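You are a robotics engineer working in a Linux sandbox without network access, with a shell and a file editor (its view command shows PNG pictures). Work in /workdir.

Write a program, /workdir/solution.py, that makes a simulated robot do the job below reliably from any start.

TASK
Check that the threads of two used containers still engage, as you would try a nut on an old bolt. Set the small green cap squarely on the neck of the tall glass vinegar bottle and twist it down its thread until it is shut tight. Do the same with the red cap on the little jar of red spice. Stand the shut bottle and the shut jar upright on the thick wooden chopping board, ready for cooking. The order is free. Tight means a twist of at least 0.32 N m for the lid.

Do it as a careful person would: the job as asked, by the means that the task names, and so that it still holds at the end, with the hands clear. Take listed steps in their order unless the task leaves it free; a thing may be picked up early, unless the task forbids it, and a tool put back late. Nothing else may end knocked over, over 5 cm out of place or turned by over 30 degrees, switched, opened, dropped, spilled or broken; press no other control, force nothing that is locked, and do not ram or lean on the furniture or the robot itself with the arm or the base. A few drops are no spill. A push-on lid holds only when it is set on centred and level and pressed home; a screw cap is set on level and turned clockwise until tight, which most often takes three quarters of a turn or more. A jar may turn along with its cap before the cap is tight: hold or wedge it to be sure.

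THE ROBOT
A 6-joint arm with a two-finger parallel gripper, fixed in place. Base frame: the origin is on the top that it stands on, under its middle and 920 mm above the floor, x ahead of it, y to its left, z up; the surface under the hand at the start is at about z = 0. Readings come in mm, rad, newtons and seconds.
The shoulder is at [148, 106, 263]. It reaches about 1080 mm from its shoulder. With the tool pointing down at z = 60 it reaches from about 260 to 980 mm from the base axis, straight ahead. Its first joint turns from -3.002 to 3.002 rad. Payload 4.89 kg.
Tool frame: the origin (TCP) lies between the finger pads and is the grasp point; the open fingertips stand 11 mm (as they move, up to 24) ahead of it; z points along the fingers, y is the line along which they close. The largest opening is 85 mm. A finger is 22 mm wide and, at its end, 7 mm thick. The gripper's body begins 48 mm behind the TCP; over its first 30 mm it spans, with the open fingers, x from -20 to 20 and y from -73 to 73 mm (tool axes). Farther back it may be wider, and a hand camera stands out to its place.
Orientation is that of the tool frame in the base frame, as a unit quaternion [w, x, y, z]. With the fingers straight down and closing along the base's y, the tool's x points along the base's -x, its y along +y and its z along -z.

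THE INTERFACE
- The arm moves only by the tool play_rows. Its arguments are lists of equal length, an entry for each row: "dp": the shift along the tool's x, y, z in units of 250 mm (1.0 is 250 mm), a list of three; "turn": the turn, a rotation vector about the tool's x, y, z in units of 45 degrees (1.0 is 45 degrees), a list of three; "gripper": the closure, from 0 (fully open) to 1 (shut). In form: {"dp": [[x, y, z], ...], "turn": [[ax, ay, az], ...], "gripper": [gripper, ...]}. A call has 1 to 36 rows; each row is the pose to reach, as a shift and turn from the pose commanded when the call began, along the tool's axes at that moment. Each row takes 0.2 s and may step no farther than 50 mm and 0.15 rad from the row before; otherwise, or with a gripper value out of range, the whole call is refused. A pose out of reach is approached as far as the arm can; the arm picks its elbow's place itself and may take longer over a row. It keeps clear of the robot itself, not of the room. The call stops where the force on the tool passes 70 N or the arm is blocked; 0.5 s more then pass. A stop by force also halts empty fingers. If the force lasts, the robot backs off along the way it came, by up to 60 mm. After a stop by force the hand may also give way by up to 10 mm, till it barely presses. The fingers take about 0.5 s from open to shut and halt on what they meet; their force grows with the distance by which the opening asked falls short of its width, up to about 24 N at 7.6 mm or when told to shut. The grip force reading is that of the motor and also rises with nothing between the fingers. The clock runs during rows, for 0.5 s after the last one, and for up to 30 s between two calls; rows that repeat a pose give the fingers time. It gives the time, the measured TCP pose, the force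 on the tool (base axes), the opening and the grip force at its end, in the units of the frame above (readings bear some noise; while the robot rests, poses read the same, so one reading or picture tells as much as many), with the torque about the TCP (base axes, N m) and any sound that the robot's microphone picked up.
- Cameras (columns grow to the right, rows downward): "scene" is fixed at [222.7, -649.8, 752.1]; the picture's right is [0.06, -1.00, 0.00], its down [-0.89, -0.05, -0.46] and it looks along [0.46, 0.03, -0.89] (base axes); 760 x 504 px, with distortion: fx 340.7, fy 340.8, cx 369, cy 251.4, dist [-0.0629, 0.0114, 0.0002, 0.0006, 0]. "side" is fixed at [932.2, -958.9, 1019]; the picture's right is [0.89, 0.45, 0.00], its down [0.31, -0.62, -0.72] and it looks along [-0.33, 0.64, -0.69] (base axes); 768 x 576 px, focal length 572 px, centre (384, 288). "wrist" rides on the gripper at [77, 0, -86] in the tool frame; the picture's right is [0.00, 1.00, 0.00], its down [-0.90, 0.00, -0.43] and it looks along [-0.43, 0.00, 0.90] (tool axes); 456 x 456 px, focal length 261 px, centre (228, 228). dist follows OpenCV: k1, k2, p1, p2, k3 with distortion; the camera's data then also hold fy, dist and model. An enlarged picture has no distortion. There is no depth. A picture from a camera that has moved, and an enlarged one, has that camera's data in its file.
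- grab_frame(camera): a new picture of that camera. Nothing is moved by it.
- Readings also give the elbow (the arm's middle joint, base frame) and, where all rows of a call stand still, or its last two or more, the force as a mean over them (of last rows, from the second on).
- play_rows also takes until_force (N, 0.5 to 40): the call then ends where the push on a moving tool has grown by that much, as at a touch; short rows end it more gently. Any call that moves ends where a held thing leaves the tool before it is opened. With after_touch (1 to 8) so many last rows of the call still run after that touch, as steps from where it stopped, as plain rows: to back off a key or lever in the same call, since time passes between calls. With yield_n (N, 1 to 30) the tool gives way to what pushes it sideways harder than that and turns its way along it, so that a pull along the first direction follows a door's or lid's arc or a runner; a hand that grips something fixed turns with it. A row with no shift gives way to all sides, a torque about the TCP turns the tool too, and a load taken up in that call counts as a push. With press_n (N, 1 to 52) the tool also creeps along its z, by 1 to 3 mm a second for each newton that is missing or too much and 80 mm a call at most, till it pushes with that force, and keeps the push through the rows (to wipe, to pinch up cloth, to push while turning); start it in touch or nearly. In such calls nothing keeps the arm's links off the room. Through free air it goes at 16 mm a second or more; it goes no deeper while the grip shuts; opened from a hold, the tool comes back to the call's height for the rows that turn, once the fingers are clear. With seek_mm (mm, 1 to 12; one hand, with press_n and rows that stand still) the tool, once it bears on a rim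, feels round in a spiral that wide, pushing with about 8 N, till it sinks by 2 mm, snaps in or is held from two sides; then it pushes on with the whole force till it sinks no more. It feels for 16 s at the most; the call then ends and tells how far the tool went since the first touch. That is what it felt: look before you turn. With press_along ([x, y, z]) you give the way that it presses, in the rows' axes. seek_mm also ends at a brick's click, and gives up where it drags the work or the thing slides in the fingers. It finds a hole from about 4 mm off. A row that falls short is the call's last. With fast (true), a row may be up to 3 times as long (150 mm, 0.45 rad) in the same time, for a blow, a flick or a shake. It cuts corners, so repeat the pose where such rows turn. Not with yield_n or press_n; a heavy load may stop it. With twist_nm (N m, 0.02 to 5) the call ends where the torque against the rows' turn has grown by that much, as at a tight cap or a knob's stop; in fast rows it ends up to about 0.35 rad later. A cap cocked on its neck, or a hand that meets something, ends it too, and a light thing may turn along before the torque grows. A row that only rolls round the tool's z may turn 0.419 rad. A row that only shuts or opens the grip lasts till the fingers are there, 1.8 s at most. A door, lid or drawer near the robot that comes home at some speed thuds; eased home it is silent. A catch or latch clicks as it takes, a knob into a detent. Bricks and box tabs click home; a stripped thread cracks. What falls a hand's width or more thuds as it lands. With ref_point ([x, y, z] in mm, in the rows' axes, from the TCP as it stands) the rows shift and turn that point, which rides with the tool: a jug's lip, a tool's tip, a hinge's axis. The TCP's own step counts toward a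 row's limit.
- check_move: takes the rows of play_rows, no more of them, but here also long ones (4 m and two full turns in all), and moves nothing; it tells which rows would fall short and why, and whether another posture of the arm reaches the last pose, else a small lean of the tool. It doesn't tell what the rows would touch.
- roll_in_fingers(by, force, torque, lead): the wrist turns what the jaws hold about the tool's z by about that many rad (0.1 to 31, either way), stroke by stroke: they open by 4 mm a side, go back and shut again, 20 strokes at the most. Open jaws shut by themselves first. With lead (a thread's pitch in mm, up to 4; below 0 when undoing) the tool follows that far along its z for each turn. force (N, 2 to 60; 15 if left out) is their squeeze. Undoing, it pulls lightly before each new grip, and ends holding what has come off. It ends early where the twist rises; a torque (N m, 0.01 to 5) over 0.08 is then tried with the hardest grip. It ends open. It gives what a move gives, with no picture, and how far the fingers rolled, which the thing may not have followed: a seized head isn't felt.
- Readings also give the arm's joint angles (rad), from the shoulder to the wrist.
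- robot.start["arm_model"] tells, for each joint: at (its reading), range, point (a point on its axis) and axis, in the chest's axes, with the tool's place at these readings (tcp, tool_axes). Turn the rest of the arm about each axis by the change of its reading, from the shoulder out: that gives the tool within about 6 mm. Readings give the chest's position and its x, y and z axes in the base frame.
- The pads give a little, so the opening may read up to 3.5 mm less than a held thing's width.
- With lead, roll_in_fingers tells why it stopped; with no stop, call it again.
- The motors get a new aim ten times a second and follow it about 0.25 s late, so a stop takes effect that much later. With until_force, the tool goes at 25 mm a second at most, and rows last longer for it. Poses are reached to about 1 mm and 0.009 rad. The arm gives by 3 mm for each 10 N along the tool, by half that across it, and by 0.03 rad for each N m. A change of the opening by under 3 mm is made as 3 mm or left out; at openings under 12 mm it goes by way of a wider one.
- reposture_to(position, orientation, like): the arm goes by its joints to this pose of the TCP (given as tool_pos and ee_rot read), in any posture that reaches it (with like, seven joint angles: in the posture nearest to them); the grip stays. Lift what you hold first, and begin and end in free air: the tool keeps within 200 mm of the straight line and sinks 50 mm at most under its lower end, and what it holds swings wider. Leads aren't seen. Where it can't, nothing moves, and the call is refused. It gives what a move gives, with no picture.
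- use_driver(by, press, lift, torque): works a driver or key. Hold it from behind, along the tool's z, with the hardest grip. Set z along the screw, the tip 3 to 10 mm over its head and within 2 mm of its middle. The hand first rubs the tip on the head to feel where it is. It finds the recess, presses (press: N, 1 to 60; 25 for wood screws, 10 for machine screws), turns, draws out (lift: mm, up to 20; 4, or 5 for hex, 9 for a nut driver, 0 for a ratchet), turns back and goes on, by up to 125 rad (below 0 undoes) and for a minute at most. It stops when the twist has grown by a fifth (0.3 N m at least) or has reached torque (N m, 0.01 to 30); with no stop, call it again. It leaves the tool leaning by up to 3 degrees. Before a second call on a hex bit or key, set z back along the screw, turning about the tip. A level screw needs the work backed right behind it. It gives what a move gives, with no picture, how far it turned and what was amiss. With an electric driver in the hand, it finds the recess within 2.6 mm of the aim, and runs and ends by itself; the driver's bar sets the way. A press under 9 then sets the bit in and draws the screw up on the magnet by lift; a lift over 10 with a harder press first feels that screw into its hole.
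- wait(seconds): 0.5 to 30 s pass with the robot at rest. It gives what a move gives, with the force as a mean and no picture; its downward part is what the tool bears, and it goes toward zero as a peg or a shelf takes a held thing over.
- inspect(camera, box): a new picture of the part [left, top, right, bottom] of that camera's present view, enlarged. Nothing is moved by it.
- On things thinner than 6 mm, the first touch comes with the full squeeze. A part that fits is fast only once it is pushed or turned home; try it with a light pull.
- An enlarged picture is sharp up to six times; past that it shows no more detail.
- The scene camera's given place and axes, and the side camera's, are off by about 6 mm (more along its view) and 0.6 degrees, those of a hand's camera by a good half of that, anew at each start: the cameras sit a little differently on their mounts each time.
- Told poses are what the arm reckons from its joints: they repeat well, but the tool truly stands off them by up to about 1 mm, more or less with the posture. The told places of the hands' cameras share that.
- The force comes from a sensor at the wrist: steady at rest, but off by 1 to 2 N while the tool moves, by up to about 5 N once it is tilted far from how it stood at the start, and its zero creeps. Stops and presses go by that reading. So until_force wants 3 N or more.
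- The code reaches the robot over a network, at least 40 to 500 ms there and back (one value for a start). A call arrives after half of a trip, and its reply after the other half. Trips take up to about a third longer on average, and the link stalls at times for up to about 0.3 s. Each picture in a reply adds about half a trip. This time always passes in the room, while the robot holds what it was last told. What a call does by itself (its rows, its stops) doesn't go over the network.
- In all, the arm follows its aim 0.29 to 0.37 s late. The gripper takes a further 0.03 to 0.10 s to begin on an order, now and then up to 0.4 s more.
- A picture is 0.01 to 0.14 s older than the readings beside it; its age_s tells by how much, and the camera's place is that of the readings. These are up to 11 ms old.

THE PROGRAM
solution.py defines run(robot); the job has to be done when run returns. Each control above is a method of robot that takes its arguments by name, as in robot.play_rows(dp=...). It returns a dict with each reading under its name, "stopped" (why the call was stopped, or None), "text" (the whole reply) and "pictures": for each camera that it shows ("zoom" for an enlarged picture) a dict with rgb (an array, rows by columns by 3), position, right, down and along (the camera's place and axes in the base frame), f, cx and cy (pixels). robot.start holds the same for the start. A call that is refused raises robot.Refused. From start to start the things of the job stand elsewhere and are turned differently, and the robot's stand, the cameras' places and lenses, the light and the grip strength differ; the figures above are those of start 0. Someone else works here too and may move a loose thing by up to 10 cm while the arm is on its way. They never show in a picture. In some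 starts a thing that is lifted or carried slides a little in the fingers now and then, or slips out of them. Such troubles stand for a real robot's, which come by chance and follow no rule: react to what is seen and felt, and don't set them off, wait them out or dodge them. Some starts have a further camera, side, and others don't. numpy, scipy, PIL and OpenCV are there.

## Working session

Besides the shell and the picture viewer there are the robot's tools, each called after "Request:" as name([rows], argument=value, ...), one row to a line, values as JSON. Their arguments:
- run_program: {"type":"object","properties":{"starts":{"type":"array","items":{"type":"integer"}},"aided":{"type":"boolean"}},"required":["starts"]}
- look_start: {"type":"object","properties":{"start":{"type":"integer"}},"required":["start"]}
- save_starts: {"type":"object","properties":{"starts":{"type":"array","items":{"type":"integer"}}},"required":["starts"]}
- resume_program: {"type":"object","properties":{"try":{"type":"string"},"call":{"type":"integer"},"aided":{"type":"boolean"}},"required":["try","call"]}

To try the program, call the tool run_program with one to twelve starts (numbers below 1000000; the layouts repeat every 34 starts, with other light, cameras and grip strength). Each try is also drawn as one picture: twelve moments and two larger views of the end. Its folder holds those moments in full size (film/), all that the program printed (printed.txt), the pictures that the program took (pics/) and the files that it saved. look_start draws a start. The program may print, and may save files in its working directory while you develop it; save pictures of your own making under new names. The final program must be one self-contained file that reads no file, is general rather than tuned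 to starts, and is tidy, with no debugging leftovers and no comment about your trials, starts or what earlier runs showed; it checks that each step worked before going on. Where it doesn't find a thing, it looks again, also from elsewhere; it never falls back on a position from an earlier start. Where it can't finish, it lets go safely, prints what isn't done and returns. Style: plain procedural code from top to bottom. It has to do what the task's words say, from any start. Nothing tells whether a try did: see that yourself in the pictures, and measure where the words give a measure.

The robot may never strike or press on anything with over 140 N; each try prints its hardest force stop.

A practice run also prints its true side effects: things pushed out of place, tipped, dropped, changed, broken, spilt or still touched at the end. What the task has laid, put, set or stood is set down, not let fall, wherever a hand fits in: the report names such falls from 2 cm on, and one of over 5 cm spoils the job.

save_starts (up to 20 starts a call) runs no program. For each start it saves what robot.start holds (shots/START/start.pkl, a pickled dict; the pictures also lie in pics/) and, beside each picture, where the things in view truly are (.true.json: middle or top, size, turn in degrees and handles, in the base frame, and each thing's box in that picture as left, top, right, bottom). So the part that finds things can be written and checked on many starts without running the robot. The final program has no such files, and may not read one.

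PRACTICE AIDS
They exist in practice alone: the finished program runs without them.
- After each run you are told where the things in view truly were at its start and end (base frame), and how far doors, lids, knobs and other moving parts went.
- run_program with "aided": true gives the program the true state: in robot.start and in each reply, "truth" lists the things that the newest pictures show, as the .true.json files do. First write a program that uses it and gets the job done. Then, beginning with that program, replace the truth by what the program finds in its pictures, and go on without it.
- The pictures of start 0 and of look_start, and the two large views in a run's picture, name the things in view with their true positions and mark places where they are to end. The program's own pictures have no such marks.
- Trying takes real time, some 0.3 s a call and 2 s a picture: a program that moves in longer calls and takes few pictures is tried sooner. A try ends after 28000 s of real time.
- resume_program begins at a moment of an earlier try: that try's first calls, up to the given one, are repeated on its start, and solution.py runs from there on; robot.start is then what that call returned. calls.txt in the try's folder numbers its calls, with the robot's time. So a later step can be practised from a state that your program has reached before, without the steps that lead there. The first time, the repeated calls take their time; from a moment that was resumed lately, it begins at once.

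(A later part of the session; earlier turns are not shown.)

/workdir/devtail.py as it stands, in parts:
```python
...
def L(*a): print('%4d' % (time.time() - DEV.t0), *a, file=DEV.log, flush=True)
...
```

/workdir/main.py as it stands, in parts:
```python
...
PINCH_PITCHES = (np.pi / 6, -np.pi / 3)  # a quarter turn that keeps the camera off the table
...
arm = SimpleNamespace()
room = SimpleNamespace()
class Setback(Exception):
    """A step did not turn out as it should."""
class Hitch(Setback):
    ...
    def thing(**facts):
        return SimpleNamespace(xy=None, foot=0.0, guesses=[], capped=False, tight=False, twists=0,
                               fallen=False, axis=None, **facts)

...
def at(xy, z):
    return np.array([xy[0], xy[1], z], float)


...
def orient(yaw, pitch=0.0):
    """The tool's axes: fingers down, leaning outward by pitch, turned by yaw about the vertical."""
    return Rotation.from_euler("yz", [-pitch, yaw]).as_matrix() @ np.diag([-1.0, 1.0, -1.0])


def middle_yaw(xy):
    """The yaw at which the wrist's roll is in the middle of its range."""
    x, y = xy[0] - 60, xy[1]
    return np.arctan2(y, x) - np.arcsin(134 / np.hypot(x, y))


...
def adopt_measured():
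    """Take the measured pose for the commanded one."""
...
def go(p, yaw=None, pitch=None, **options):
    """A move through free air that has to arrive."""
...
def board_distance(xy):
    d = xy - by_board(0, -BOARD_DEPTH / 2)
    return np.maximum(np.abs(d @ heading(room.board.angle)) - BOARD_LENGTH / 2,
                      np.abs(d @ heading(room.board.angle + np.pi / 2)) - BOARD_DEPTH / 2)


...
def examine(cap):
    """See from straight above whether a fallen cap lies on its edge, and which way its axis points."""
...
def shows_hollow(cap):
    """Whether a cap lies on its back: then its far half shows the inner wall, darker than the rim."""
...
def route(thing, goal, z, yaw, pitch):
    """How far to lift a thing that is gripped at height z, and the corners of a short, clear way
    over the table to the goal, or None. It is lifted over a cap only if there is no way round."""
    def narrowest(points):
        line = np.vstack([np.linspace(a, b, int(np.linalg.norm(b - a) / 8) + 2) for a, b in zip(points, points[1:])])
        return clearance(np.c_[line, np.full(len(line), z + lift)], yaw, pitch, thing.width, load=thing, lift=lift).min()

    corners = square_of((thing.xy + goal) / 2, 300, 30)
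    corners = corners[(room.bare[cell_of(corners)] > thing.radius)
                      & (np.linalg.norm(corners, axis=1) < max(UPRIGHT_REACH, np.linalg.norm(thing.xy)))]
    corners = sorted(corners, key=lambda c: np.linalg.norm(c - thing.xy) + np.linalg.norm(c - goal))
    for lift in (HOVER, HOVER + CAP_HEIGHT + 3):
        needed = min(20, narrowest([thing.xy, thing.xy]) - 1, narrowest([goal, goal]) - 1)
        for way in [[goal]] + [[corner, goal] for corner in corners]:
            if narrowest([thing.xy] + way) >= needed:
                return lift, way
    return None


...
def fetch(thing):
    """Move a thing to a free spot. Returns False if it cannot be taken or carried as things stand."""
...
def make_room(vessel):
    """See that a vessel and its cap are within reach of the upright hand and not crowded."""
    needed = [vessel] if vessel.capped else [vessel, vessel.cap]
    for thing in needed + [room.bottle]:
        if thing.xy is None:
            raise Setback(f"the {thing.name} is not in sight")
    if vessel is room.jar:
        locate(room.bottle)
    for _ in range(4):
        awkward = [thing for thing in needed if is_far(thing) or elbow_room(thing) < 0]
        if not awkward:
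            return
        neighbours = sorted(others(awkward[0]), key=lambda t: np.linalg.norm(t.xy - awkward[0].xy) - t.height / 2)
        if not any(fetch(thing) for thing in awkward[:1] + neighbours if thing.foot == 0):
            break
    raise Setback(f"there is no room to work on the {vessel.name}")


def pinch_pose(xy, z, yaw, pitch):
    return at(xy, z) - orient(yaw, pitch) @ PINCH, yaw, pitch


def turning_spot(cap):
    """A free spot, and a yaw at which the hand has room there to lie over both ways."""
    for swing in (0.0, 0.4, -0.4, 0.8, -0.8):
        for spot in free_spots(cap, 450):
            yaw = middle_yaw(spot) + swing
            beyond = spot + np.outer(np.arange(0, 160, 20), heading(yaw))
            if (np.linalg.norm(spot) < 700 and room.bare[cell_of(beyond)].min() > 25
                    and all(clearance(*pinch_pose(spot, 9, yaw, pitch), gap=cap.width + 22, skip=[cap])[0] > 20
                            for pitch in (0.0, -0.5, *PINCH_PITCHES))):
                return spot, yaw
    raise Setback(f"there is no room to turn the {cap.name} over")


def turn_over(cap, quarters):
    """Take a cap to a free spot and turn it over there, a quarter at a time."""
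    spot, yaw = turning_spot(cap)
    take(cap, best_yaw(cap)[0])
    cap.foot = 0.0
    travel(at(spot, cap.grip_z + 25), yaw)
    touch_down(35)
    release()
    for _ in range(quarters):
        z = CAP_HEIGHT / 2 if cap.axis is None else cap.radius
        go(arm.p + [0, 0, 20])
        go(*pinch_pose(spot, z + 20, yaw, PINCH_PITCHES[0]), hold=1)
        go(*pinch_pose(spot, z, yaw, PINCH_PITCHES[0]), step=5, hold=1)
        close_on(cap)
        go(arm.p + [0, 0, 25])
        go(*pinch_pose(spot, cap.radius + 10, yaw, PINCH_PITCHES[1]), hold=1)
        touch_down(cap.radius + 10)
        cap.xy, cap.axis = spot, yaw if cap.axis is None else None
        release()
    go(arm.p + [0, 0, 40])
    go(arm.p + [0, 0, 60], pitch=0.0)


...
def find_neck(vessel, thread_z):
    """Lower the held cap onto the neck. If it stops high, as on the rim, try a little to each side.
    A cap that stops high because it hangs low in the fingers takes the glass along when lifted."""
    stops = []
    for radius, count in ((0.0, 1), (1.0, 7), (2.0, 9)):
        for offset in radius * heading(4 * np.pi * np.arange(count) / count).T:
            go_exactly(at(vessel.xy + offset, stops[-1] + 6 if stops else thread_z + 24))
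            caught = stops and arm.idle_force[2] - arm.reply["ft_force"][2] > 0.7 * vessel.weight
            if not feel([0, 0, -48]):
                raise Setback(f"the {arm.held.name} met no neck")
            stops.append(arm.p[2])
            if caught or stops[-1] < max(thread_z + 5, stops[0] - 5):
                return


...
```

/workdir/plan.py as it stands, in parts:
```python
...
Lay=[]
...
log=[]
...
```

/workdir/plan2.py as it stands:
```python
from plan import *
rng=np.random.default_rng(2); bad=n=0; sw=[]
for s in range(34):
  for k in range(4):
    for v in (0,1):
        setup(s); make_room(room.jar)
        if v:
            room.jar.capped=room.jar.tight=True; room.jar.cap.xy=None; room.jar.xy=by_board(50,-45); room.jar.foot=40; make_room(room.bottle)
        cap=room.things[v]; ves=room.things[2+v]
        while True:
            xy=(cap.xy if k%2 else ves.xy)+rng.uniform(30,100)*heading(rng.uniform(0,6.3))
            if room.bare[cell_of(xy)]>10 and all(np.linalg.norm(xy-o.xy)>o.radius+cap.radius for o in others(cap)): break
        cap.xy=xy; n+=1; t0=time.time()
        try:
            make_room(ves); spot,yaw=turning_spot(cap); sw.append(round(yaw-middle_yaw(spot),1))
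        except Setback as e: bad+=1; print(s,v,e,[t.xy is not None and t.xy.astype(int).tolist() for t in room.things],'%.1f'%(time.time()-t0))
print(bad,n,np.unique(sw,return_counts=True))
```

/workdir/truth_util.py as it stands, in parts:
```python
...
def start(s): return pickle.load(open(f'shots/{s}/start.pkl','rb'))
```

View /workdir/runs/026_start20/film.png

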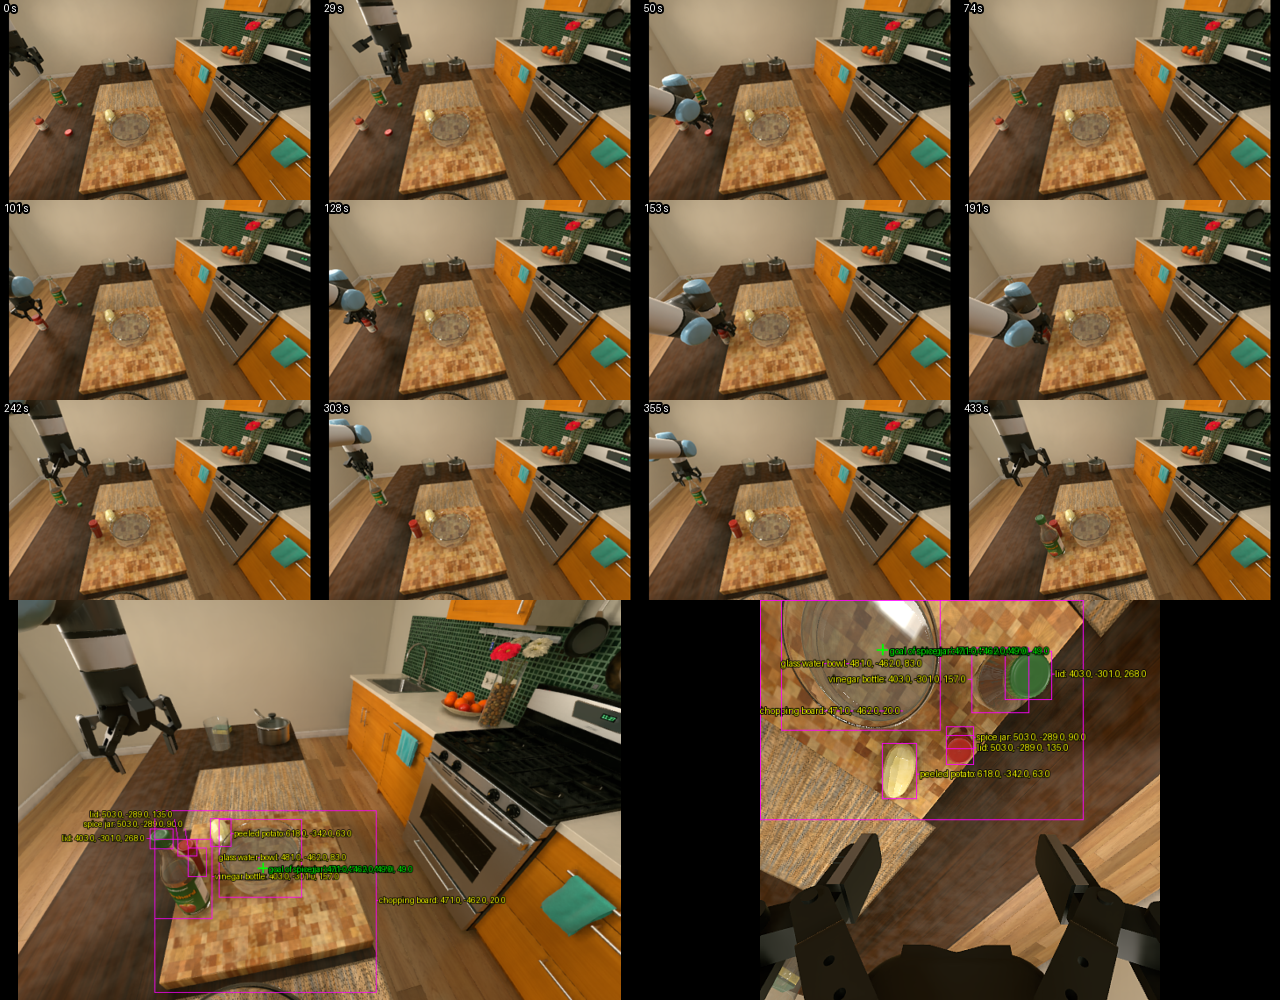

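```bash
cd /workdir && ./lg 20 . 140 | awk '/stand_on_board/{f=1} f' | grep -v hangs_free | awk 'NR<12 || NR>22'; ./lg 25 . 150 | sed -n 1,14p
```

```text
 643 138 stand_on_board true [503, -289, 90] t0 cap [503, -289, 135] t0 turned 269 t=235
 680 153 centre_on green [829.8 -98.8] e[-0.2 1.2] cam [76.5 0.1]
 695 160 close_on green cap gap 31.7 f 31 p [829.5 -98.3 25.3] true [830, -100, 9] t0
 733 171 centre_on vineg [871. 30.9] e[-0. 0.9] cam [75.2 0.5]
 748 176 feel True [870.9 30.4 258.4] F [-0.3, 0.1, 1.3]
 752 177 move [870.9 30.4 258.3] yaw 2.77 F [0, 0.1, 3] Mz 0.02 242] t0 turned 0
 775 179 move [870.7 30.5 245.2] yaw -2.43 F [-2.2, 0.3, 2.9] Mz 0.03 29] t1 turned 292
 775 179 run_down True true [870, 30, 117] t1 cap [872, 30, 229] t1 turned 292
 779 181 release vin [869, 30, 117] t0 gre [869, 30, 229] t0
 781 183 put_cap_on true [869, 30, 117] t0 cap [869, 30, 229] t0 turned 292 t=311
 809 196 move [869.9 27.8 188.7] yaw 1.38 F [-2, -0.9, 11.8] Mz 0.02 29] t0 turned 292
 842 208 move [869.4 27.8 187.8] yaw 0.74 F [-3.1, -0.2, 49.9] Mz 0.06 28] t0 turned 329
 844 209 move [869.4 27.7 187.7] yaw 0.66 F [-3.7, -0.6, 51.8] Mz 0.08 28] t0 turned 333
 847 210 move [869. 27.6 187.7] yaw 0.58 F [-2.1, 0.4, 49.7] Mz 0.05 28] t0 turned 338
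 850 211 move [868.9 27.8 187.5] yaw 0.50 F [-2.7, 1.1, 51.5] Mz 0.07 28] t0 turned 342
 853 212 move [868.6 28. 187.5] yaw 0.42 F [-3, 1.3, 50.6] Mz 0.05 28] t0 turned 347
 857 213 move [868.5 28.1 187.4] yaw 0.34 F [-1.9, 0.9, 50.8] Mz 0.06 28] t0 turned 351
 861 214 move [868.5 28.2 187.4] yaw 0.26 F [-1.7, 0.9, 50.3] Mz 0.05 28] t0 turned 356
 864 215 move [868.5 28.4 187.2] yaw 0.18 F [-1.4, 1.7, 50.1] Mz 0.07 228] t0 turned 0
 867 216 move [868.4 28.5 187.1] yaw 0.10 F [-1.8, 2.2, 51.5] Mz 0.08 228] t0 turned 5
 869 217 move [868.2 28.7 187.1] yaw 0.02 F [-1.8, 2.1, 49.9] Mz 0.13 228] t0 turned 10
 872 218 move [868.3 28.8 187. ] yaw -0.06 F [-3.1, -0.8, 51.8] Mz 0.19 228] t0 turned 14
 875 219 move [867.4 28.8 187.2] yaw -0.14 F [1.2, 0.8, 49.6] Mz 0.21 228] t0 turned 18
 878 220 move [867.8 29. 187.1] yaw -0.22 F [-1.7, 1.4, 51.9] Mz 0.26 228] t0 turned 22
 881 221 move [867.5 29.1 187.1] yaw -0.30 F [-0.3, 1.3, 49.7] Mz 0.33 228] t0 turned 27
 884 222 move [867.7 29.3 187. ] yaw -0.38 F [-2.3, 1.8, 51.9] Mz 0.34 227] t0 turned 30
 887 223 move [867.2 29.2 187. ] yaw -0.46 F [1.4, 0, 49.6] Mz 0.48 227] t0 turned 33
 889 224 move [867.4 28.8 187. ] yaw -0.54 F [0.6, -0.5, 51.2] Mz 0.50 227] t0 turned 33
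 892 225 move [867.3 29.2 187. ] yaw -0.62 F [-2.9, -0.5, 50.5] Mz 0.56 227] t0 turned 33
 896 226 tighten true [869, 28, 117] t0 cap [869, 28, 228] t0 turned 33 t=374
 916 235 close_on vinegar bottle gap 31.2 f 30.7 p [868.5 30.8 228. ] true [869, 28, 117] t0 cap [868, 28, 228] t0 turned 33
 916 235 route (15, [([404. , -199.7])])
1050 248 feel True [403.8 -199.4 228.3] F [-0.3, -0.4, -5]
1080 251 feel True [403.8 -299.6 268.3] F [-0.7, 0.1, -4.8]
1084 253 release vin [403, -301, 157] t0 gre [403, -301, 268] t0
1084 253 stand_on_board true [403, -301, 157] t0 cap [403, -301, 268] t0 turned 32 t=425
 40 15 survey red c [531. -99.] +0 | green [780. -99.] +1 | spice [411. -57.] e[1. 1.] +0 | vineg [1023. -150.] e[-1. -4.] +2
 49 17 study_board [423. -243.6] -0.001 clutter 136 true [422, -460, 20]
 79 29 centre_on red c [529.9 -99.3] e[-0.1 0.7] cam [78.5 -0.3]
 98 36 close_on red cap gap 38.7 f 37.3 p [530.4 -99.6 25.4] true [531, -100, 9] t0
 133 43 fit_outline reach 16 share 0.68 shift [0.1 -0.9]
 151 48 centre_on spice [409.9 -57.5] e[-0.1 0.5] cam [77.9 -0.3]
 165 52 feel True [409.9 -57.2 113.7] F [-0.2, 0.5, 0.2]
 170 53 move [410.6 -57.5 113.5] yaw 2.35 F [-2.8, 2.6, 15] Mz -0.01 , 98] t0 turned 0
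 190 55 move [411.1 -59. 110.7] yaw -2.85 F [0.7, -0.3, 16.8] Mz 0.10 95] t0 turned 248
 190 55 run_down True true [412, -59, 50] t0 cap [412, -59, 95] t0 turned 248
 195 57 release spi [412, -60, 50] t0 red [412, -60, 95] t0
 198 59 put_cap_on true [412, -60, 50] t0 cap [412, -60, 95] t0 turned 248 t=108
 220 69 close_on spice jar gap 42.9 f 37.8 p [411.5 -58.3 70.2] true [412, -59, 50] t0 cap [412, -59, 95] t0 turned 247
 220 69 route (15, [([463. , -204.1])])
```

```bash
cd /workdir && sed -i 's/caught = stops and arm.idle_force/caught = radius > 0 and arm.idle_force/' main.py && sed -i 's/free_spots(cap, 450)/free_spots(cap, 420)/' main.py && python plan2.py; grep -n "def turning_spot" -A 12 main.py
```

```text
9 1 there is no room to turn the green cap over [False, [796, -80], [472, -240], [590, 10]] 0.2
9 1 there is no room to turn the green cap over [False, [579, -74], [472, -240], [590, 10]] 0.1
9 1 there is no room to turn the green cap over [False, [785, 29], [472, -240], [590, 10]] 0.1
14 1 there is no room to turn the green cap over [False, [718, -6], [522, -290], [530, -30]] 0.2
18 1 there is no room to turn the green cap over [False, [776, -5], [472, -290], [590, -30]] 0.3
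19 1 there is no room to turn the green cap over [False, [782, -9], [472, -290], [590, -30]] 0.3
6 272 (array([0. , 0.4, 0.8]), array([238,  21,   7]))
837:def turning_spot(cap):
838-    """A free spot, and a yaw at which the hand has room there to lie over both ways."""
839-    for swing in (0.0, 0.4, -0.4, 0.8, -0.8):
840-        for spot in free_spots(cap, 420):
841-            yaw = middle_yaw(spot) + swing
842-            beyond = spot + np.outer(np.arange(0, 160, 20), heading(yaw))
843-            if (np.linalg.norm(spot) < 700 and room.bare[cell_of(beyond)].min() > 25
844-                    and all(clearance(*pinch_pose(spot, 9, yaw, pitch), gap=cap.width + 22, skip=[cap])[0] > 20
845-                            for pitch in (0.0, -0.5, *PINCH_PITCHES))):
846-                return spot, yaw
847-    raise Setback(f"there is no room to turn the {cap.name} over")
848-
849-
```

```bash
cd /workdir && cat > exp4.py <<'E'

def run(robot):
    arm.robot, arm.reply, arm.held = robot, robot.start, None
    arm.closure = 0.0; adopt_measured()
    for xy in [(390, -90), (390, 30), (410, -130), (430, -30), (690, 70), (690, -110)]:
        xy = np.array(xy, float); out = []
        for swing in (0, .4, -.4, .8, -.8):
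            yaw = middle_yaw(xy) + swing
            go(at(xy, 340), yaw, 0.0)
            poses = [(at(xy, 50), yaw, 0.0), pinch_pose(xy, 30, yaw, PINCH_PITCHES[0]), pinch_pose(xy, 9, yaw, PINCH_PITCHES[0]), pinch_pose(xy, 34, yaw, PINCH_PITCHES[0]), pinch_pose(xy, 30, yaw, PINCH_PITCHES[1]), pinch_pose(xy, 9, yaw, PINCH_PITCHES[1])]
            r = robot.check_move(dp=[(arm.axes.T @ (p - arm.p) / 250).tolist() for p, y, t in poses], turn=[(Rotation.from_matrix(arm.axes.T @ orient(y, t)).as_rotvec() / (np.pi / 4)).tolist() for p, y, t in poses], gripper=[0] * len(poses))
            L(xy, swing, r['text'][:200].replace('\n', ' | '))
E
./mke exp4.py
```

```text
(no output)
```

Request:
run_program(starts=[0], aided=true)

```text
start 0: the program ran to its end; ended at 71 s after 60 calls; force stops 0; side effects: none; picture: runs/027_start0/film.png
truly, at the start (base frame, mm): vinegar bottle middle [1021.0, 5.0, 117.0], turned 128.0 degrees; spice jar middle [573.0, -82.0, 50.0], turned 140.0 degrees; chopping board middle [322.0, -460.0, 20.0], turned 180.0 degrees; peeled potato middle [469.0, -340.0, 63.0], turned -161.0 degrees; lid middle [680.0, -100.0, 9.0], turned 180.0 degrees
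truly, at the end (base frame, mm): vinegar bottle middle [1021.0, 5.0, 117.0], turned 128.0 degrees; spice jar middle [573.0, -82.0, 50.0], turned 140.0 degrees; chopping board middle [322.0, -460.0, 20.0], turned 180.0 degrees; lid middle [680.0, -100.0, 9.0], turned 180.0 degrees; lid middle [430.0, -100.0, 9.0], turned 180.0 degrees; peeled potato middle [469.0, -340.0, 63.0], turned -161.0 degrees
```

```bash
cd /workdir && ./lg 0 . 150
```

```text
 3 [390. -90.] 0 would fall short: row 2, 3, 4, 5 (row 2: the arm would meet the robot's body; short by 4 mm and 0.279 rad; another posture of the arm
 5 [390. -90.] 0.4 would fall short: row 2, 3, 4, 5 (row 2: the arm would meet the robot's body; short by 5 mm and 0.297 rad; another posture of the a
 10 [390. -90.] -0.4 would fall short: row 3 (row 3: the arm would meet the robot's body; short by 13 mm and 0 rad; another posture of the arm reaches
 14 [390. -90.] 0.8 would fall short: row 2, 3, 4, 5 (row 2: the arm would meet the robot's body; short by 5 mm and 0.279 rad; another posture of the 
 20 [390. -90.] -0.8 every row is in reach
 24 [390. 30.] 0 would fall short: row 2, 3, 4, 5 (row 2: the arm would meet the robot's body; short by 5 mm and 0.314 rad; another posture of the arm
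 26 [390. 30.] 0.4 would fall short: row 2, 3, 4, 5 (row 2: the arm would meet the robot's body; short by 6 mm and 0.349 rad; another posture of the a
 31 [390. 30.] -0.4 would fall short: row 2, 3, 4, 5 (row 2: the arm would meet the robot's body; short by 3 mm and 0.209 rad; another posture of the 
 35 [390. 30.] 0.8 would fall short: row 2, 3, 4, 5 (row 2: the arm would meet the robot's body; short by 5 mm and 0.314 rad; another posture of the a
 41 [390. 30.] -0.8 every row is in reach
 44 [410. -130.] 0 would fall short: row 3, 4 (row 3: the arm would meet the robot's body; short by 17 mm and 0.035 rad; another posture of the arm re
 47 [410. -130.] 0.4 would fall short: row 2, 3, 4 (row 2: the arm would meet the robot's body; short by 2 mm and 0.14 rad; another posture of the arm
 51 [410. -130.] -0.4 every row is in reach
 55 [410. -130.] 0.8 would fall short: row 2, 3, 4 (row 2: the arm would meet the robot's body; short by 2 mm and 0.122 rad; another posture of the ar
 61 [410. -130.] -0.8 every row is in reach
 64 [430. -30.] 0 would fall short: row 2, 3, 4 (row 2: the arm would meet the robot's body; short by 1 mm and 0.07 rad; another posture of the arm re
 67 [430. -30.] 0.4 would fall short: row 2, 3, 4 (row 2: the arm would meet the robot's body; short by 3 mm and 0.157 rad; another posture of the arm
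 71 [430. -30.] -0.4 every row is in reach
 75 [430. -30.] 0.8 would fall short: row 2, 3, 4 (row 2: the arm would meet the robot's body; short by 2 mm and 0.122 rad; another posture of the arm
 80 [430. -30.] -0.8 every row is in reach
 84 [690. 70.] 0 every row is in reach
 87 [690. 70.] 0.4 every row is in reach
 91 [690. 70.] -0.4 every row is in reach
 95 [690. 70.] 0.8 every row is in reach
 101 [690. 70.] -0.8 every row is in reach
 104 [690. -110.] 0 every row is in reach
 106 [690. -110.] 0.4 every row is in reach
 110 [690. -110.] -0.4 every row is in reach
 115 [690. -110.] 0.8 every row is in reach
 121 [690. -110.] -0.8 every row is in reach
```

```bash
cd /workdir && sed -i 's/for spot in free_spots(cap, 420):/for spot in free_spots(cap, 480 + 110 * min(swing, 0)):/' main.py && python plan2.py | cut -c1-120
```

```text
9 1 there is no room to turn the green cap over [False, [796, -80], [472, -240], [590, 10]] 0.1
9 1 there is no room to turn the green cap over [False, [579, -74], [472, -240], [590, 10]] 0.1
9 1 there is no room to turn the green cap over [False, [785, 29], [472, -240], [590, 10]] 0.1
10 1 there is no room to turn the green cap over [False, [850, 50], [472, -240], [650, 10]] 0.2
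15 1 there is no room to turn the green cap over [False, [544, 73], [422, -290], [590, -90]] 0.2
26 1 there is no room to turn the green cap over [False, [850, 50], [472, -240], [650, 10]] 0.2
6 272 (array([-0.8, -0.4,  0. ,  0.4,  0.8]), array([  8,   5, 231,  17,   5]))
```

```bash
cd /workdir && python - <<'E'
s=open('main.py').read()
s=s.replace('''    """A free spot, and a yaw at which the hand has room there to lie over both ways."""''','''    """A free spot and a yaw at which the hand has room there to lie over both ways, or None."""''')
s=s.replace('''    raise Setback(f"there is no room to turn the {cap.name} over")
''','''    return None
''')
s=s.replace('''def turn_over(cap, quarters):
    """Take a cap to a free spot and turn it over there, a quarter at a time."""
    spot, yaw = turning_spot(cap)
''','''def turn_over(cap, spot, yaw):
    """Take a cap to a spot and turn it over there: by two quarters from its back, by one from its edge."""
''')
s=s.replace("    for _ in range(quarters):\n","    for _ in range(2 if cap.axis is None else 1):\n")
s=s.replace('''    for _ in range(4):
        if cap.axis is None and not shows_hollow(cap):
            cap.fallen = False
            return
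        turn_over(cap, 2 if cap.axis is None else 1)
        examine(cap)
''','''    for _ in range(5):
        if cap.axis is None and not shows_hollow(cap):
            cap.fallen = False
            return
        place = turning_spot(cap)
        if place:
            turn_over(cap, *place)
        elif room.bottle.foot > 0 or not fetch(room.bottle):
            break
        examine(cap)
''')
open('main.py','w').write(s)
E
python - <<'E'
import re,glob,numpy as np
from plan import Lay
num=lambda s:np.array([float(x) for x in re.findall(r'-?\d+\.?\d*',s)])
n=0
for f in sorted(glob.glob('runs/0[12]*/log.txt')):
    s=int(re.search(r'start(\d+)',f)[1]); c,j,b=Lay[s%34]; true={'red c':c+[108,360],'green':c+[358,360],'spice':j,'vineg':b}
    seen=set(); n+=1
    for l in open(f):
        if 'moved' in l: print(f,l[:100].strip())
        m=re.search(r'(centre_on|take_leaning) (red c|green|spice|vineg) \[(.*?)\]',l)
        if m and m[2] not in seen:
            seen.add(m[2]); d=num(m[3])-true[m[2]]
            if np.linalg.norm(d)>8 and 'fetch' not in open(f).read()[:open(f).read().index(l)]: print(f,m[2],d)
print(n)
E
```

```text
runs/018_start10/log.txt 113 47 hover_over SETBACK Moved the spice jar has been moved
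runs/018_start10/log.txt 113 47 centre_on SETBACK Moved the spice jar has been moved
runs/018_start10/log.txt 124 52 hover_over SETBACK Moved the spice jar has been moved
runs/018_start10/log.txt 124 52 centre_on SETBACK Moved the spice jar has been moved
runs/018_start10/log.txt 136 57 hover_over SETBACK Moved the spice jar has been moved
runs/018_start10/log.txt 136 57 centre_on SETBACK Moved the spice jar has been moved
runs/018_start10/log.txt 146 62 hover_over SETBACK Moved the spice jar has been moved
runs/018_start10/log.txt 146 62 centre_on SETBACK Moved the spice jar has been moved
runs/018_start10/log.txt 290 129 hover_over SETBACK Moved the spice jar has been moved
runs/018_start10/log.txt 290 129 centre_on SETBACK Moved the spice jar has been moved
runs/018_start10/log.txt 300 134 hover_over SETBACK Moved the spice jar has been moved
runs/018_start10/log.txt 300 134 centre_on SETBACK Moved the spice jar has been moved
runs/018_start10/log.txt 312 139 hover_over SETBACK Moved the spice jar has been moved
runs/018_start10/log.txt 312 139 centre_on SETBACK Moved the spice jar has been moved
runs/018_start10/log.txt 323 144 hover_over SETBACK Moved the spice jar has been moved
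runs/018_start10/log.txt 323 144 centre_on SETBACK Moved the spice jar has been moved
runs/018_start10/log.txt 499 208 hover_over SETBACK Moved the spice jar has been moved
runs/018_start10/log.txt 499 208 centre_on SETBACK Moved the spice jar has been moved
runs/018_start10/log.txt 510 215 hover_over SETBACK Moved the spice jar has been moved
runs/018_start10/log.txt 510 215 centre_on SETBACK Moved the spice jar has been moved
runs/018_start10/log.txt 522 220 hover_over SETBACK Moved the spice jar has been moved
runs/018_start10/log.txt 522 220 centre_on SETBACK Moved the spice jar has been moved
runs/018_start10/log.txt 535 227 hover_over SETBACK Moved the spice jar has been moved
runs/018_start10/log.txt 535 227 centre_on SETBACK Moved the spice jar has been moved
runs/018_start10/log.txt 708 298 hover_over SETBACK Moved the spice jar has been moved
runs/018_start10/log.txt 708 298 centre_on SETBACK Moved the spice jar has been moved
runs/018_start10/log.txt 719 303 hover_over SETBACK Moved the spice jar has been moved
runs/018_start10/log.txt 719 303 centre_on SETBACK Moved the spice jar has been moved
runs/018_start10/log.txt 728 308 hover_over SETBACK Moved the spice jar has been moved
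runs/018_start10/log.txt 728 308 centre_on SETBACK Moved the spice jar has been moved
runs/018_start10/log.txt 737 313 hover_over SETBACK Moved the spice jar has been moved
runs/018_start10/log.txt 737 313 centre_on SETBACK Moved the spice jar has been moved
runs/018_start10/log.txt 892 384 hover_over SETBACK Moved the spice jar has been moved
runs/018_start10/log.txt 892 384 centre_on SETBACK Moved the spice jar has been moved
runs/018_start10/log.txt 904 389 hover_over SETBACK Moved the spice jar has been moved
runs/018_start10/log.txt 904 389 centre_on SETBACK Moved the spice jar has been moved
runs/018_start10/log.txt 916 395 hover_over SETBACK Moved the spice jar has been moved
runs/018_start10/log.txt 916 395 centre_on SETBACK Moved the spice jar has been moved
runs/018_start10/log.txt 926 400 hover_over SETBACK Moved the spice jar has been moved
runs/018_start10/log.txt 926 400 centre_on SETBACK Moved the spice jar has been moved
runs/018_start10/log.txt 1078 464 hover_over SETBACK Moved the spice jar has been moved
runs/018_start10/log.txt 1078 464 centre_on SETBACK Moved the spice jar has been moved
runs/018_start10/log.txt 1088 469 hover_over SETBACK Moved the spice jar has been moved
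runs/018_start10/log.txt 1088 469 centre_on SETBACK Moved the spice jar has been moved
runs/018_start10/log.txt 1100 474 hover_over SETBACK Moved the spice jar has been moved
runs/018_start10/log.txt 1100 474 centre_on SETBACK Moved the spice jar has been moved
runs/018_start10/log.txt 1111 479 hover_over SETBACK Moved the spice jar has been moved
runs/018_start10/log.txt 1111 479 centre_on SETBACK Moved the spice jar has been moved
runs/018_start10/log.txt 1294 548 hover_over SETBACK Moved the spice jar has been moved
runs/018_start10/log.txt 1294 548 centre_on SETBACK Moved the spice jar has been moved
runs/018_start10/log.txt 1306 553 hover_over SETBACK Moved the spice jar has been moved
runs/018_start10/log.txt 1306 553 centre_on SETBACK Moved the spice jar has been moved
runs/018_start10/log.txt 1318 558 hover_over SETBACK Moved the spice jar has been moved
runs/018_start10/log.txt 1318 558 centre_on SETBACK Moved the spice jar has been moved
runs/018_start10/log.txt 1330 563 hover_over SETBACK Moved the spice jar has been moved
runs/018_start10/log.txt 1330 563 centre_on SETBACK Moved the spice jar has been moved
runs/018_start10/log.txt 1507 632 hover_over SETBACK Moved the spice jar has been moved
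runs/018_start10/log.txt 1507 632 centre_on SETBACK Moved the spice jar has been moved
runs/018_start10/log.txt 1520 637 hover_over SETBACK Moved the spice jar has been moved
runs/018_start10/log.txt 1520 637 centre_on SETBACK Moved the spice jar has been moved
runs/018_start10/log.txt 1532 642 hover_over SETBACK Moved the spice jar has been moved
runs/018_start10/log.txt 1532 642 centre_on SETBACK Moved the spice jar has been moved
runs/018_start10/log.txt 1546 647 hover_over SETBACK Moved the spice jar has been moved
runs/018_start10/log.txt 1546 647 centre_on SETBACK Moved the spice jar has been moved
runs/018_start11/log.txt 3608 602 hover_over SETBACK Moved the spice jar has been moved
runs/018_start11/log.txt 3608 602 stand_on_board SETBACK Moved the spice jar has been moved
runs/018_start11/log.txt 3717 614 hover_over SETBACK Moved the spice jar has been moved
runs/018_start11/log.txt 3717 614 stand_on_board SETBACK Moved the spice jar has been moved
runs/018_start2/log.txt 589 171 centre_on SETBACK Moved the vinegar bottle has been moved
runs/018_start2/log.txt 589 171 put_cap_on SETBACK Moved the vinegar bottle has been moved
runs/018_start24/log.txt 751 191 centre_on SETBACK Moved the vinegar bottle has been moved
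runs/018_start24/log.txt 751 191 put_cap_on SETBACK Moved the vinegar bottle has been moved
runs/018_start3/log.txt 72 34 hover_over SETBACK Moved the red cap has been moved
runs/018_start3/log.txt 72 34 centre_on SETBACK Moved the red cap has been moved
runs/018_start3/log.txt 72 34 put_cap_on SETBACK Moved the red cap has been moved
runs/018_start3/log.txt 107 51 hover_over SETBACK Moved the red cap has been moved
runs/018_start3/log.txt 107 51 centre_on SETBACK Moved the red cap has been moved
runs/018_start3/log.txt 107 51 put_cap_on SETBACK Moved the red cap has been moved
runs/018_start3/log.txt 132 68 hover_over SETBACK Moved the red cap has been moved
runs/018_start3/log.txt 132 68 centre_on SETBACK Moved the red cap has been moved
runs/018_start3/log.txt 132 68 put_cap_on SETBACK Moved the red cap has been moved
runs/018_start3/log.txt 156 85 hover_over SETBACK Moved the red cap has been moved
runs/018_start3/log.txt 156 85 centre_on SETBACK Moved the red cap has been moved
runs/018_start3/log.txt 156 85 put_cap_on SETBACK Moved the red cap has been moved
runs/018_start3/log.txt 180 102 hover_over SETBACK Moved the red cap has been moved
runs/018_start3/log.txt 180 102 centre_on SETBACK Moved the red cap has been moved
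runs/018_start3/log.txt 180 102 put_cap_on SETBACK Moved the red cap has been moved
runs/018_start3/log.txt 204 119 hover_over SETBACK Moved the red cap has been moved
runs/018_start3/log.txt 204 119 centre_on SETBACK Moved the red cap has been moved
runs/018_start3/log.txt 204 119 put_cap_on SETBACK Moved the red cap has been moved
runs/018_start3/log.txt 230 136 hover_over SETBACK Moved the red cap has been moved
runs/018_start3/log.txt 230 136 centre_on SETBACK Moved the red cap has been moved
runs/018_start3/log.txt 230 136 put_cap_on SETBACK Moved the red cap has been moved
runs/018_start3/log.txt 258 153 hover_over SETBACK Moved the red cap has been moved
runs/018_start3/log.txt 258 153 centre_on SETBACK Moved the red cap has been moved
runs/018_start3/log.txt 258 153 put_cap_on SETBACK Moved the red cap has been moved
runs/018_start3/log.txt 331 179 hover_over SETBACK Moved the green cap has been moved
runs/018_start3/log.txt 331 179 centre_on SETBACK Moved the green cap has been moved
runs/018_start3/log.txt 331 179 put_cap_on SETBACK Moved the green cap has been moved
runs/018_start3/log.txt 356 185 hover_over SETBACK Moved the green cap has been moved
runs/018_start3/log.txt 356 185 centre_on SETBACK Moved the green cap has been moved
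runs/018_start3/log.txt 356 185 put_cap_on SETBACK Moved the green cap has been moved
runs/018_start3/log.txt 383 191 hover_over SETBACK Moved the green cap has been moved
runs/018_start3/log.txt 383 191 centre_on SETBACK Moved the green cap has been moved
runs/018_start3/log.txt 383 191 put_cap_on SETBACK Moved the green cap has been moved
runs/018_start3/log.txt 406 197 hover_over SETBACK Moved the green cap has been moved
runs/018_start3/log.txt 406 197 centre_on SETBACK Moved the green cap has been moved
runs/018_start3/log.txt 406 197 put_cap_on SETBACK Moved the green cap has been moved
runs/018_start3/log.txt 432 203 hover_over SETBACK Moved the green cap has been moved
runs/018_start3/log.txt 432 203 centre_on SETBACK Moved the green cap has been moved
runs/018_start3/log.txt 432 203 put_cap_on SETBACK Moved the green cap has been moved
runs/018_start3/log.txt 457 209 hover_over SETBACK Moved the green cap has been moved
runs/018_start3/log.txt 457 209 centre_on SETBACK Moved the green cap has been moved
runs/018_start3/log.txt 457 209 put_cap_on SETBACK Moved the green cap has been moved
runs/018_start3/log.txt 481 215 hover_over SETBACK Moved the green cap has been moved
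runs/018_start3/log.txt 481 215 centre_on SETBACK Moved the green cap has been moved
runs/018_start3/log.txt 481 215 put_cap_on SETBACK Moved the green cap has been moved
runs/018_start3/log.txt 503 221 hover_over SETBACK Moved the green cap has been moved
runs/018_start3/log.txt 503 221 centre_on SETBACK Moved the green cap has been moved
runs/018_start3/log.txt 503 221 put_cap_on SETBACK Moved the green cap has been moved
runs/018_start4/log.txt 1419 547 hover_over SETBACK Moved the spice jar has been moved
runs/018_start4/log.txt 1419 547 stand_on_board SETBACK Moved the spice jar has been moved
runs/018_start4/log.txt 1457 557 hover_over SETBACK Moved the spice jar has been moved
runs/018_start4/log.txt 1457 557 stand_on_board SETBACK Moved the spice jar has been moved
runs/018_start4/log.txt 1754 599 centre_on SETBACK Moved the vinegar bottle has been moved
runs/020_start4/log.txt 1400 246 hover_over SETBACK Moved the spice jar has been moved
runs/020_start4/log.txt 1400 246 fetch SETBACK Moved the spice jar has been moved
runs/020_start4/log.txt 1431 252 hover_over SETBACK Moved the spice jar has been moved
runs/020_start4/log.txt 1431 252 fetch SETBACK Moved the spice jar has been moved
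runs/020_start4/log.txt 1472 262 hover_over SETBACK Moved the spice jar has been moved
runs/020_start4/log.txt 1472 262 fetch SETBACK Moved the spice jar has been moved
runs/020_start4/log.txt 1504 268 hover_over SETBACK Moved the spice jar has been moved
runs/020_start4/log.txt 1504 268 fetch SETBACK Moved the spice jar has been moved
runs/020_start4/log.txt 1547 278 hover_over SETBACK Moved the spice jar has been moved
runs/020_start4/log.txt 1547 278 fetch SETBACK Moved the spice jar has been moved
runs/020_start4/log.txt 1579 284 hover_over SETBACK Moved the spice jar has been moved
runs/020_start4/log.txt 1579 284 fetch SETBACK Moved the spice jar has been moved
runs/020_start4/log.txt 1620 294 hover_over SETBACK Moved the spice jar has been moved
runs/020_start4/log.txt 1620 294 fetch SETBACK Moved the spice jar has been moved
runs/020_start4/log.txt 1652 300 hover_over SETBACK Moved the spice jar has been moved
runs/020_start4/log.txt 1652 300 fetch SETBACK Moved the spice jar has been moved
80
```

```bash
cd /workdir && cat > exp5.py <<'E'

FAULT = SimpleNamespace(done=False, when=None)
_move = move
def move(*a, **k):
    r = _move(*a, **k)
    if not FAULT.done and arm.held and FAULT.when and FAULT.when():
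        FAULT.done = True
        L('FAULT drop', arm.held.name, arm.p)
        z = [[0, 0, 0]]
        arm.robot.play_rows(dp=[[0.03, 0.02, 0], [0.06, 0.04, 0]] if FAULT.kick else z * 2, turn=z * 2, gripper=[1 - (arm.held.width + 14) / 85] * 2)
        arm.robot.wait(seconds=1.0)
        arm.reply = arm.robot.play_rows(dp=z, turn=z, gripper=[1]); adopt_measured()
        arm.reply['text'] += ' left the tool'
        raise Setback(f"the {arm.held.name} slipped out of the fingers")
    return r

def near(t, d): return t.xy is not None and np.linalg.norm(arm.p[:2] - t.xy) < d
def shift_after(name, thing, d, cond=lambda *a: True):
    f = globals()[name]; st = []
    def g(*a, **k):
        r = f(*a, **k)
        if not st and cond(*a):
            st.append(1); thing().xy = thing().xy + d; L('FAULT shift', thing().name, d)
        return r
    globals()[name] = g

_run2 = run
def run(robot):
    T = {t['name']: t for t in robot.start['truth']}
    x, y = T['spice jar']['centre'][:2]
    cases = {(573, -82): 'red_travel', (667, 4): 'red_over', (675, 52): 'green_travel', (425, -10): 'green_over', (515, 127): 'bottle_lean',
             (636, -157): 'jar_high', (824, -2): 'bottle_high', (693, -9): 'jar_board', (617, 103): 'red_over_kick', (844, 12): 'green_over_kick', (678, 54): 'shift1', (635, -75): 'shift2'}
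    case = cases[min(cases, key=lambda k: abs(k[0] - x) + abs(k[1] - y))]; L('CASE', case)
    red = lambda: arm.held is room.things[0]; green = lambda: arm.held is room.things[1]
    FAULT.kick = 'kick' in case or 'travel' in case
    FAULT.when = {'red_travel': lambda: red() and arm.p[2] > 330, 'red_over': lambda: red() and near(room.jar, 5) and arm.p[2] < 180,
        'green_travel': lambda: green() and arm.p[2] > 330, 'green_over': lambda: green() and near(room.bottle, 5) and arm.p[2] < 300,
        'bottle_lean': lambda: arm.held is room.bottle and arm.pitch > .1 and arm.p[0] < 950, 'jar_high': lambda: arm.held is room.jar and arm.p[2] > 120,
        'bottle_high': lambda: arm.held is room.bottle and arm.p[2] > 278, 'jar_board': lambda: arm.held is room.jar and arm.p[2] > 120 and board_distance(arm.p[:2]) < 0}.get(case.replace('_kick', ''))
    if case == 'shift1':
        shift_after('study_board', lambda: room.things[0], np.array([70., 60]))
        shift_after('confirm_place', lambda: room.jar, np.array([-60., 60]), lambda t, *a: t is room.jar)
        shift_after('stand_on_board', lambda: room.things[1], np.array([-80., 50]))
    if case == 'shift2':
        shift_after('confirm_place', lambda: room.things[0], np.array([-60., 60]), lambda t, *a: t is room.things[0])
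        shift_after('locate', lambda: room.bottle, np.array([40., -80]), lambda t, *a: t is room.bottle)
        shift_after('put_cap_on', lambda: room.bottle, np.array([-70., 50]), lambda v: v is room.bottle)
    _run2(robot)
E
./mke exp5.py
```

```text
(no output)
```

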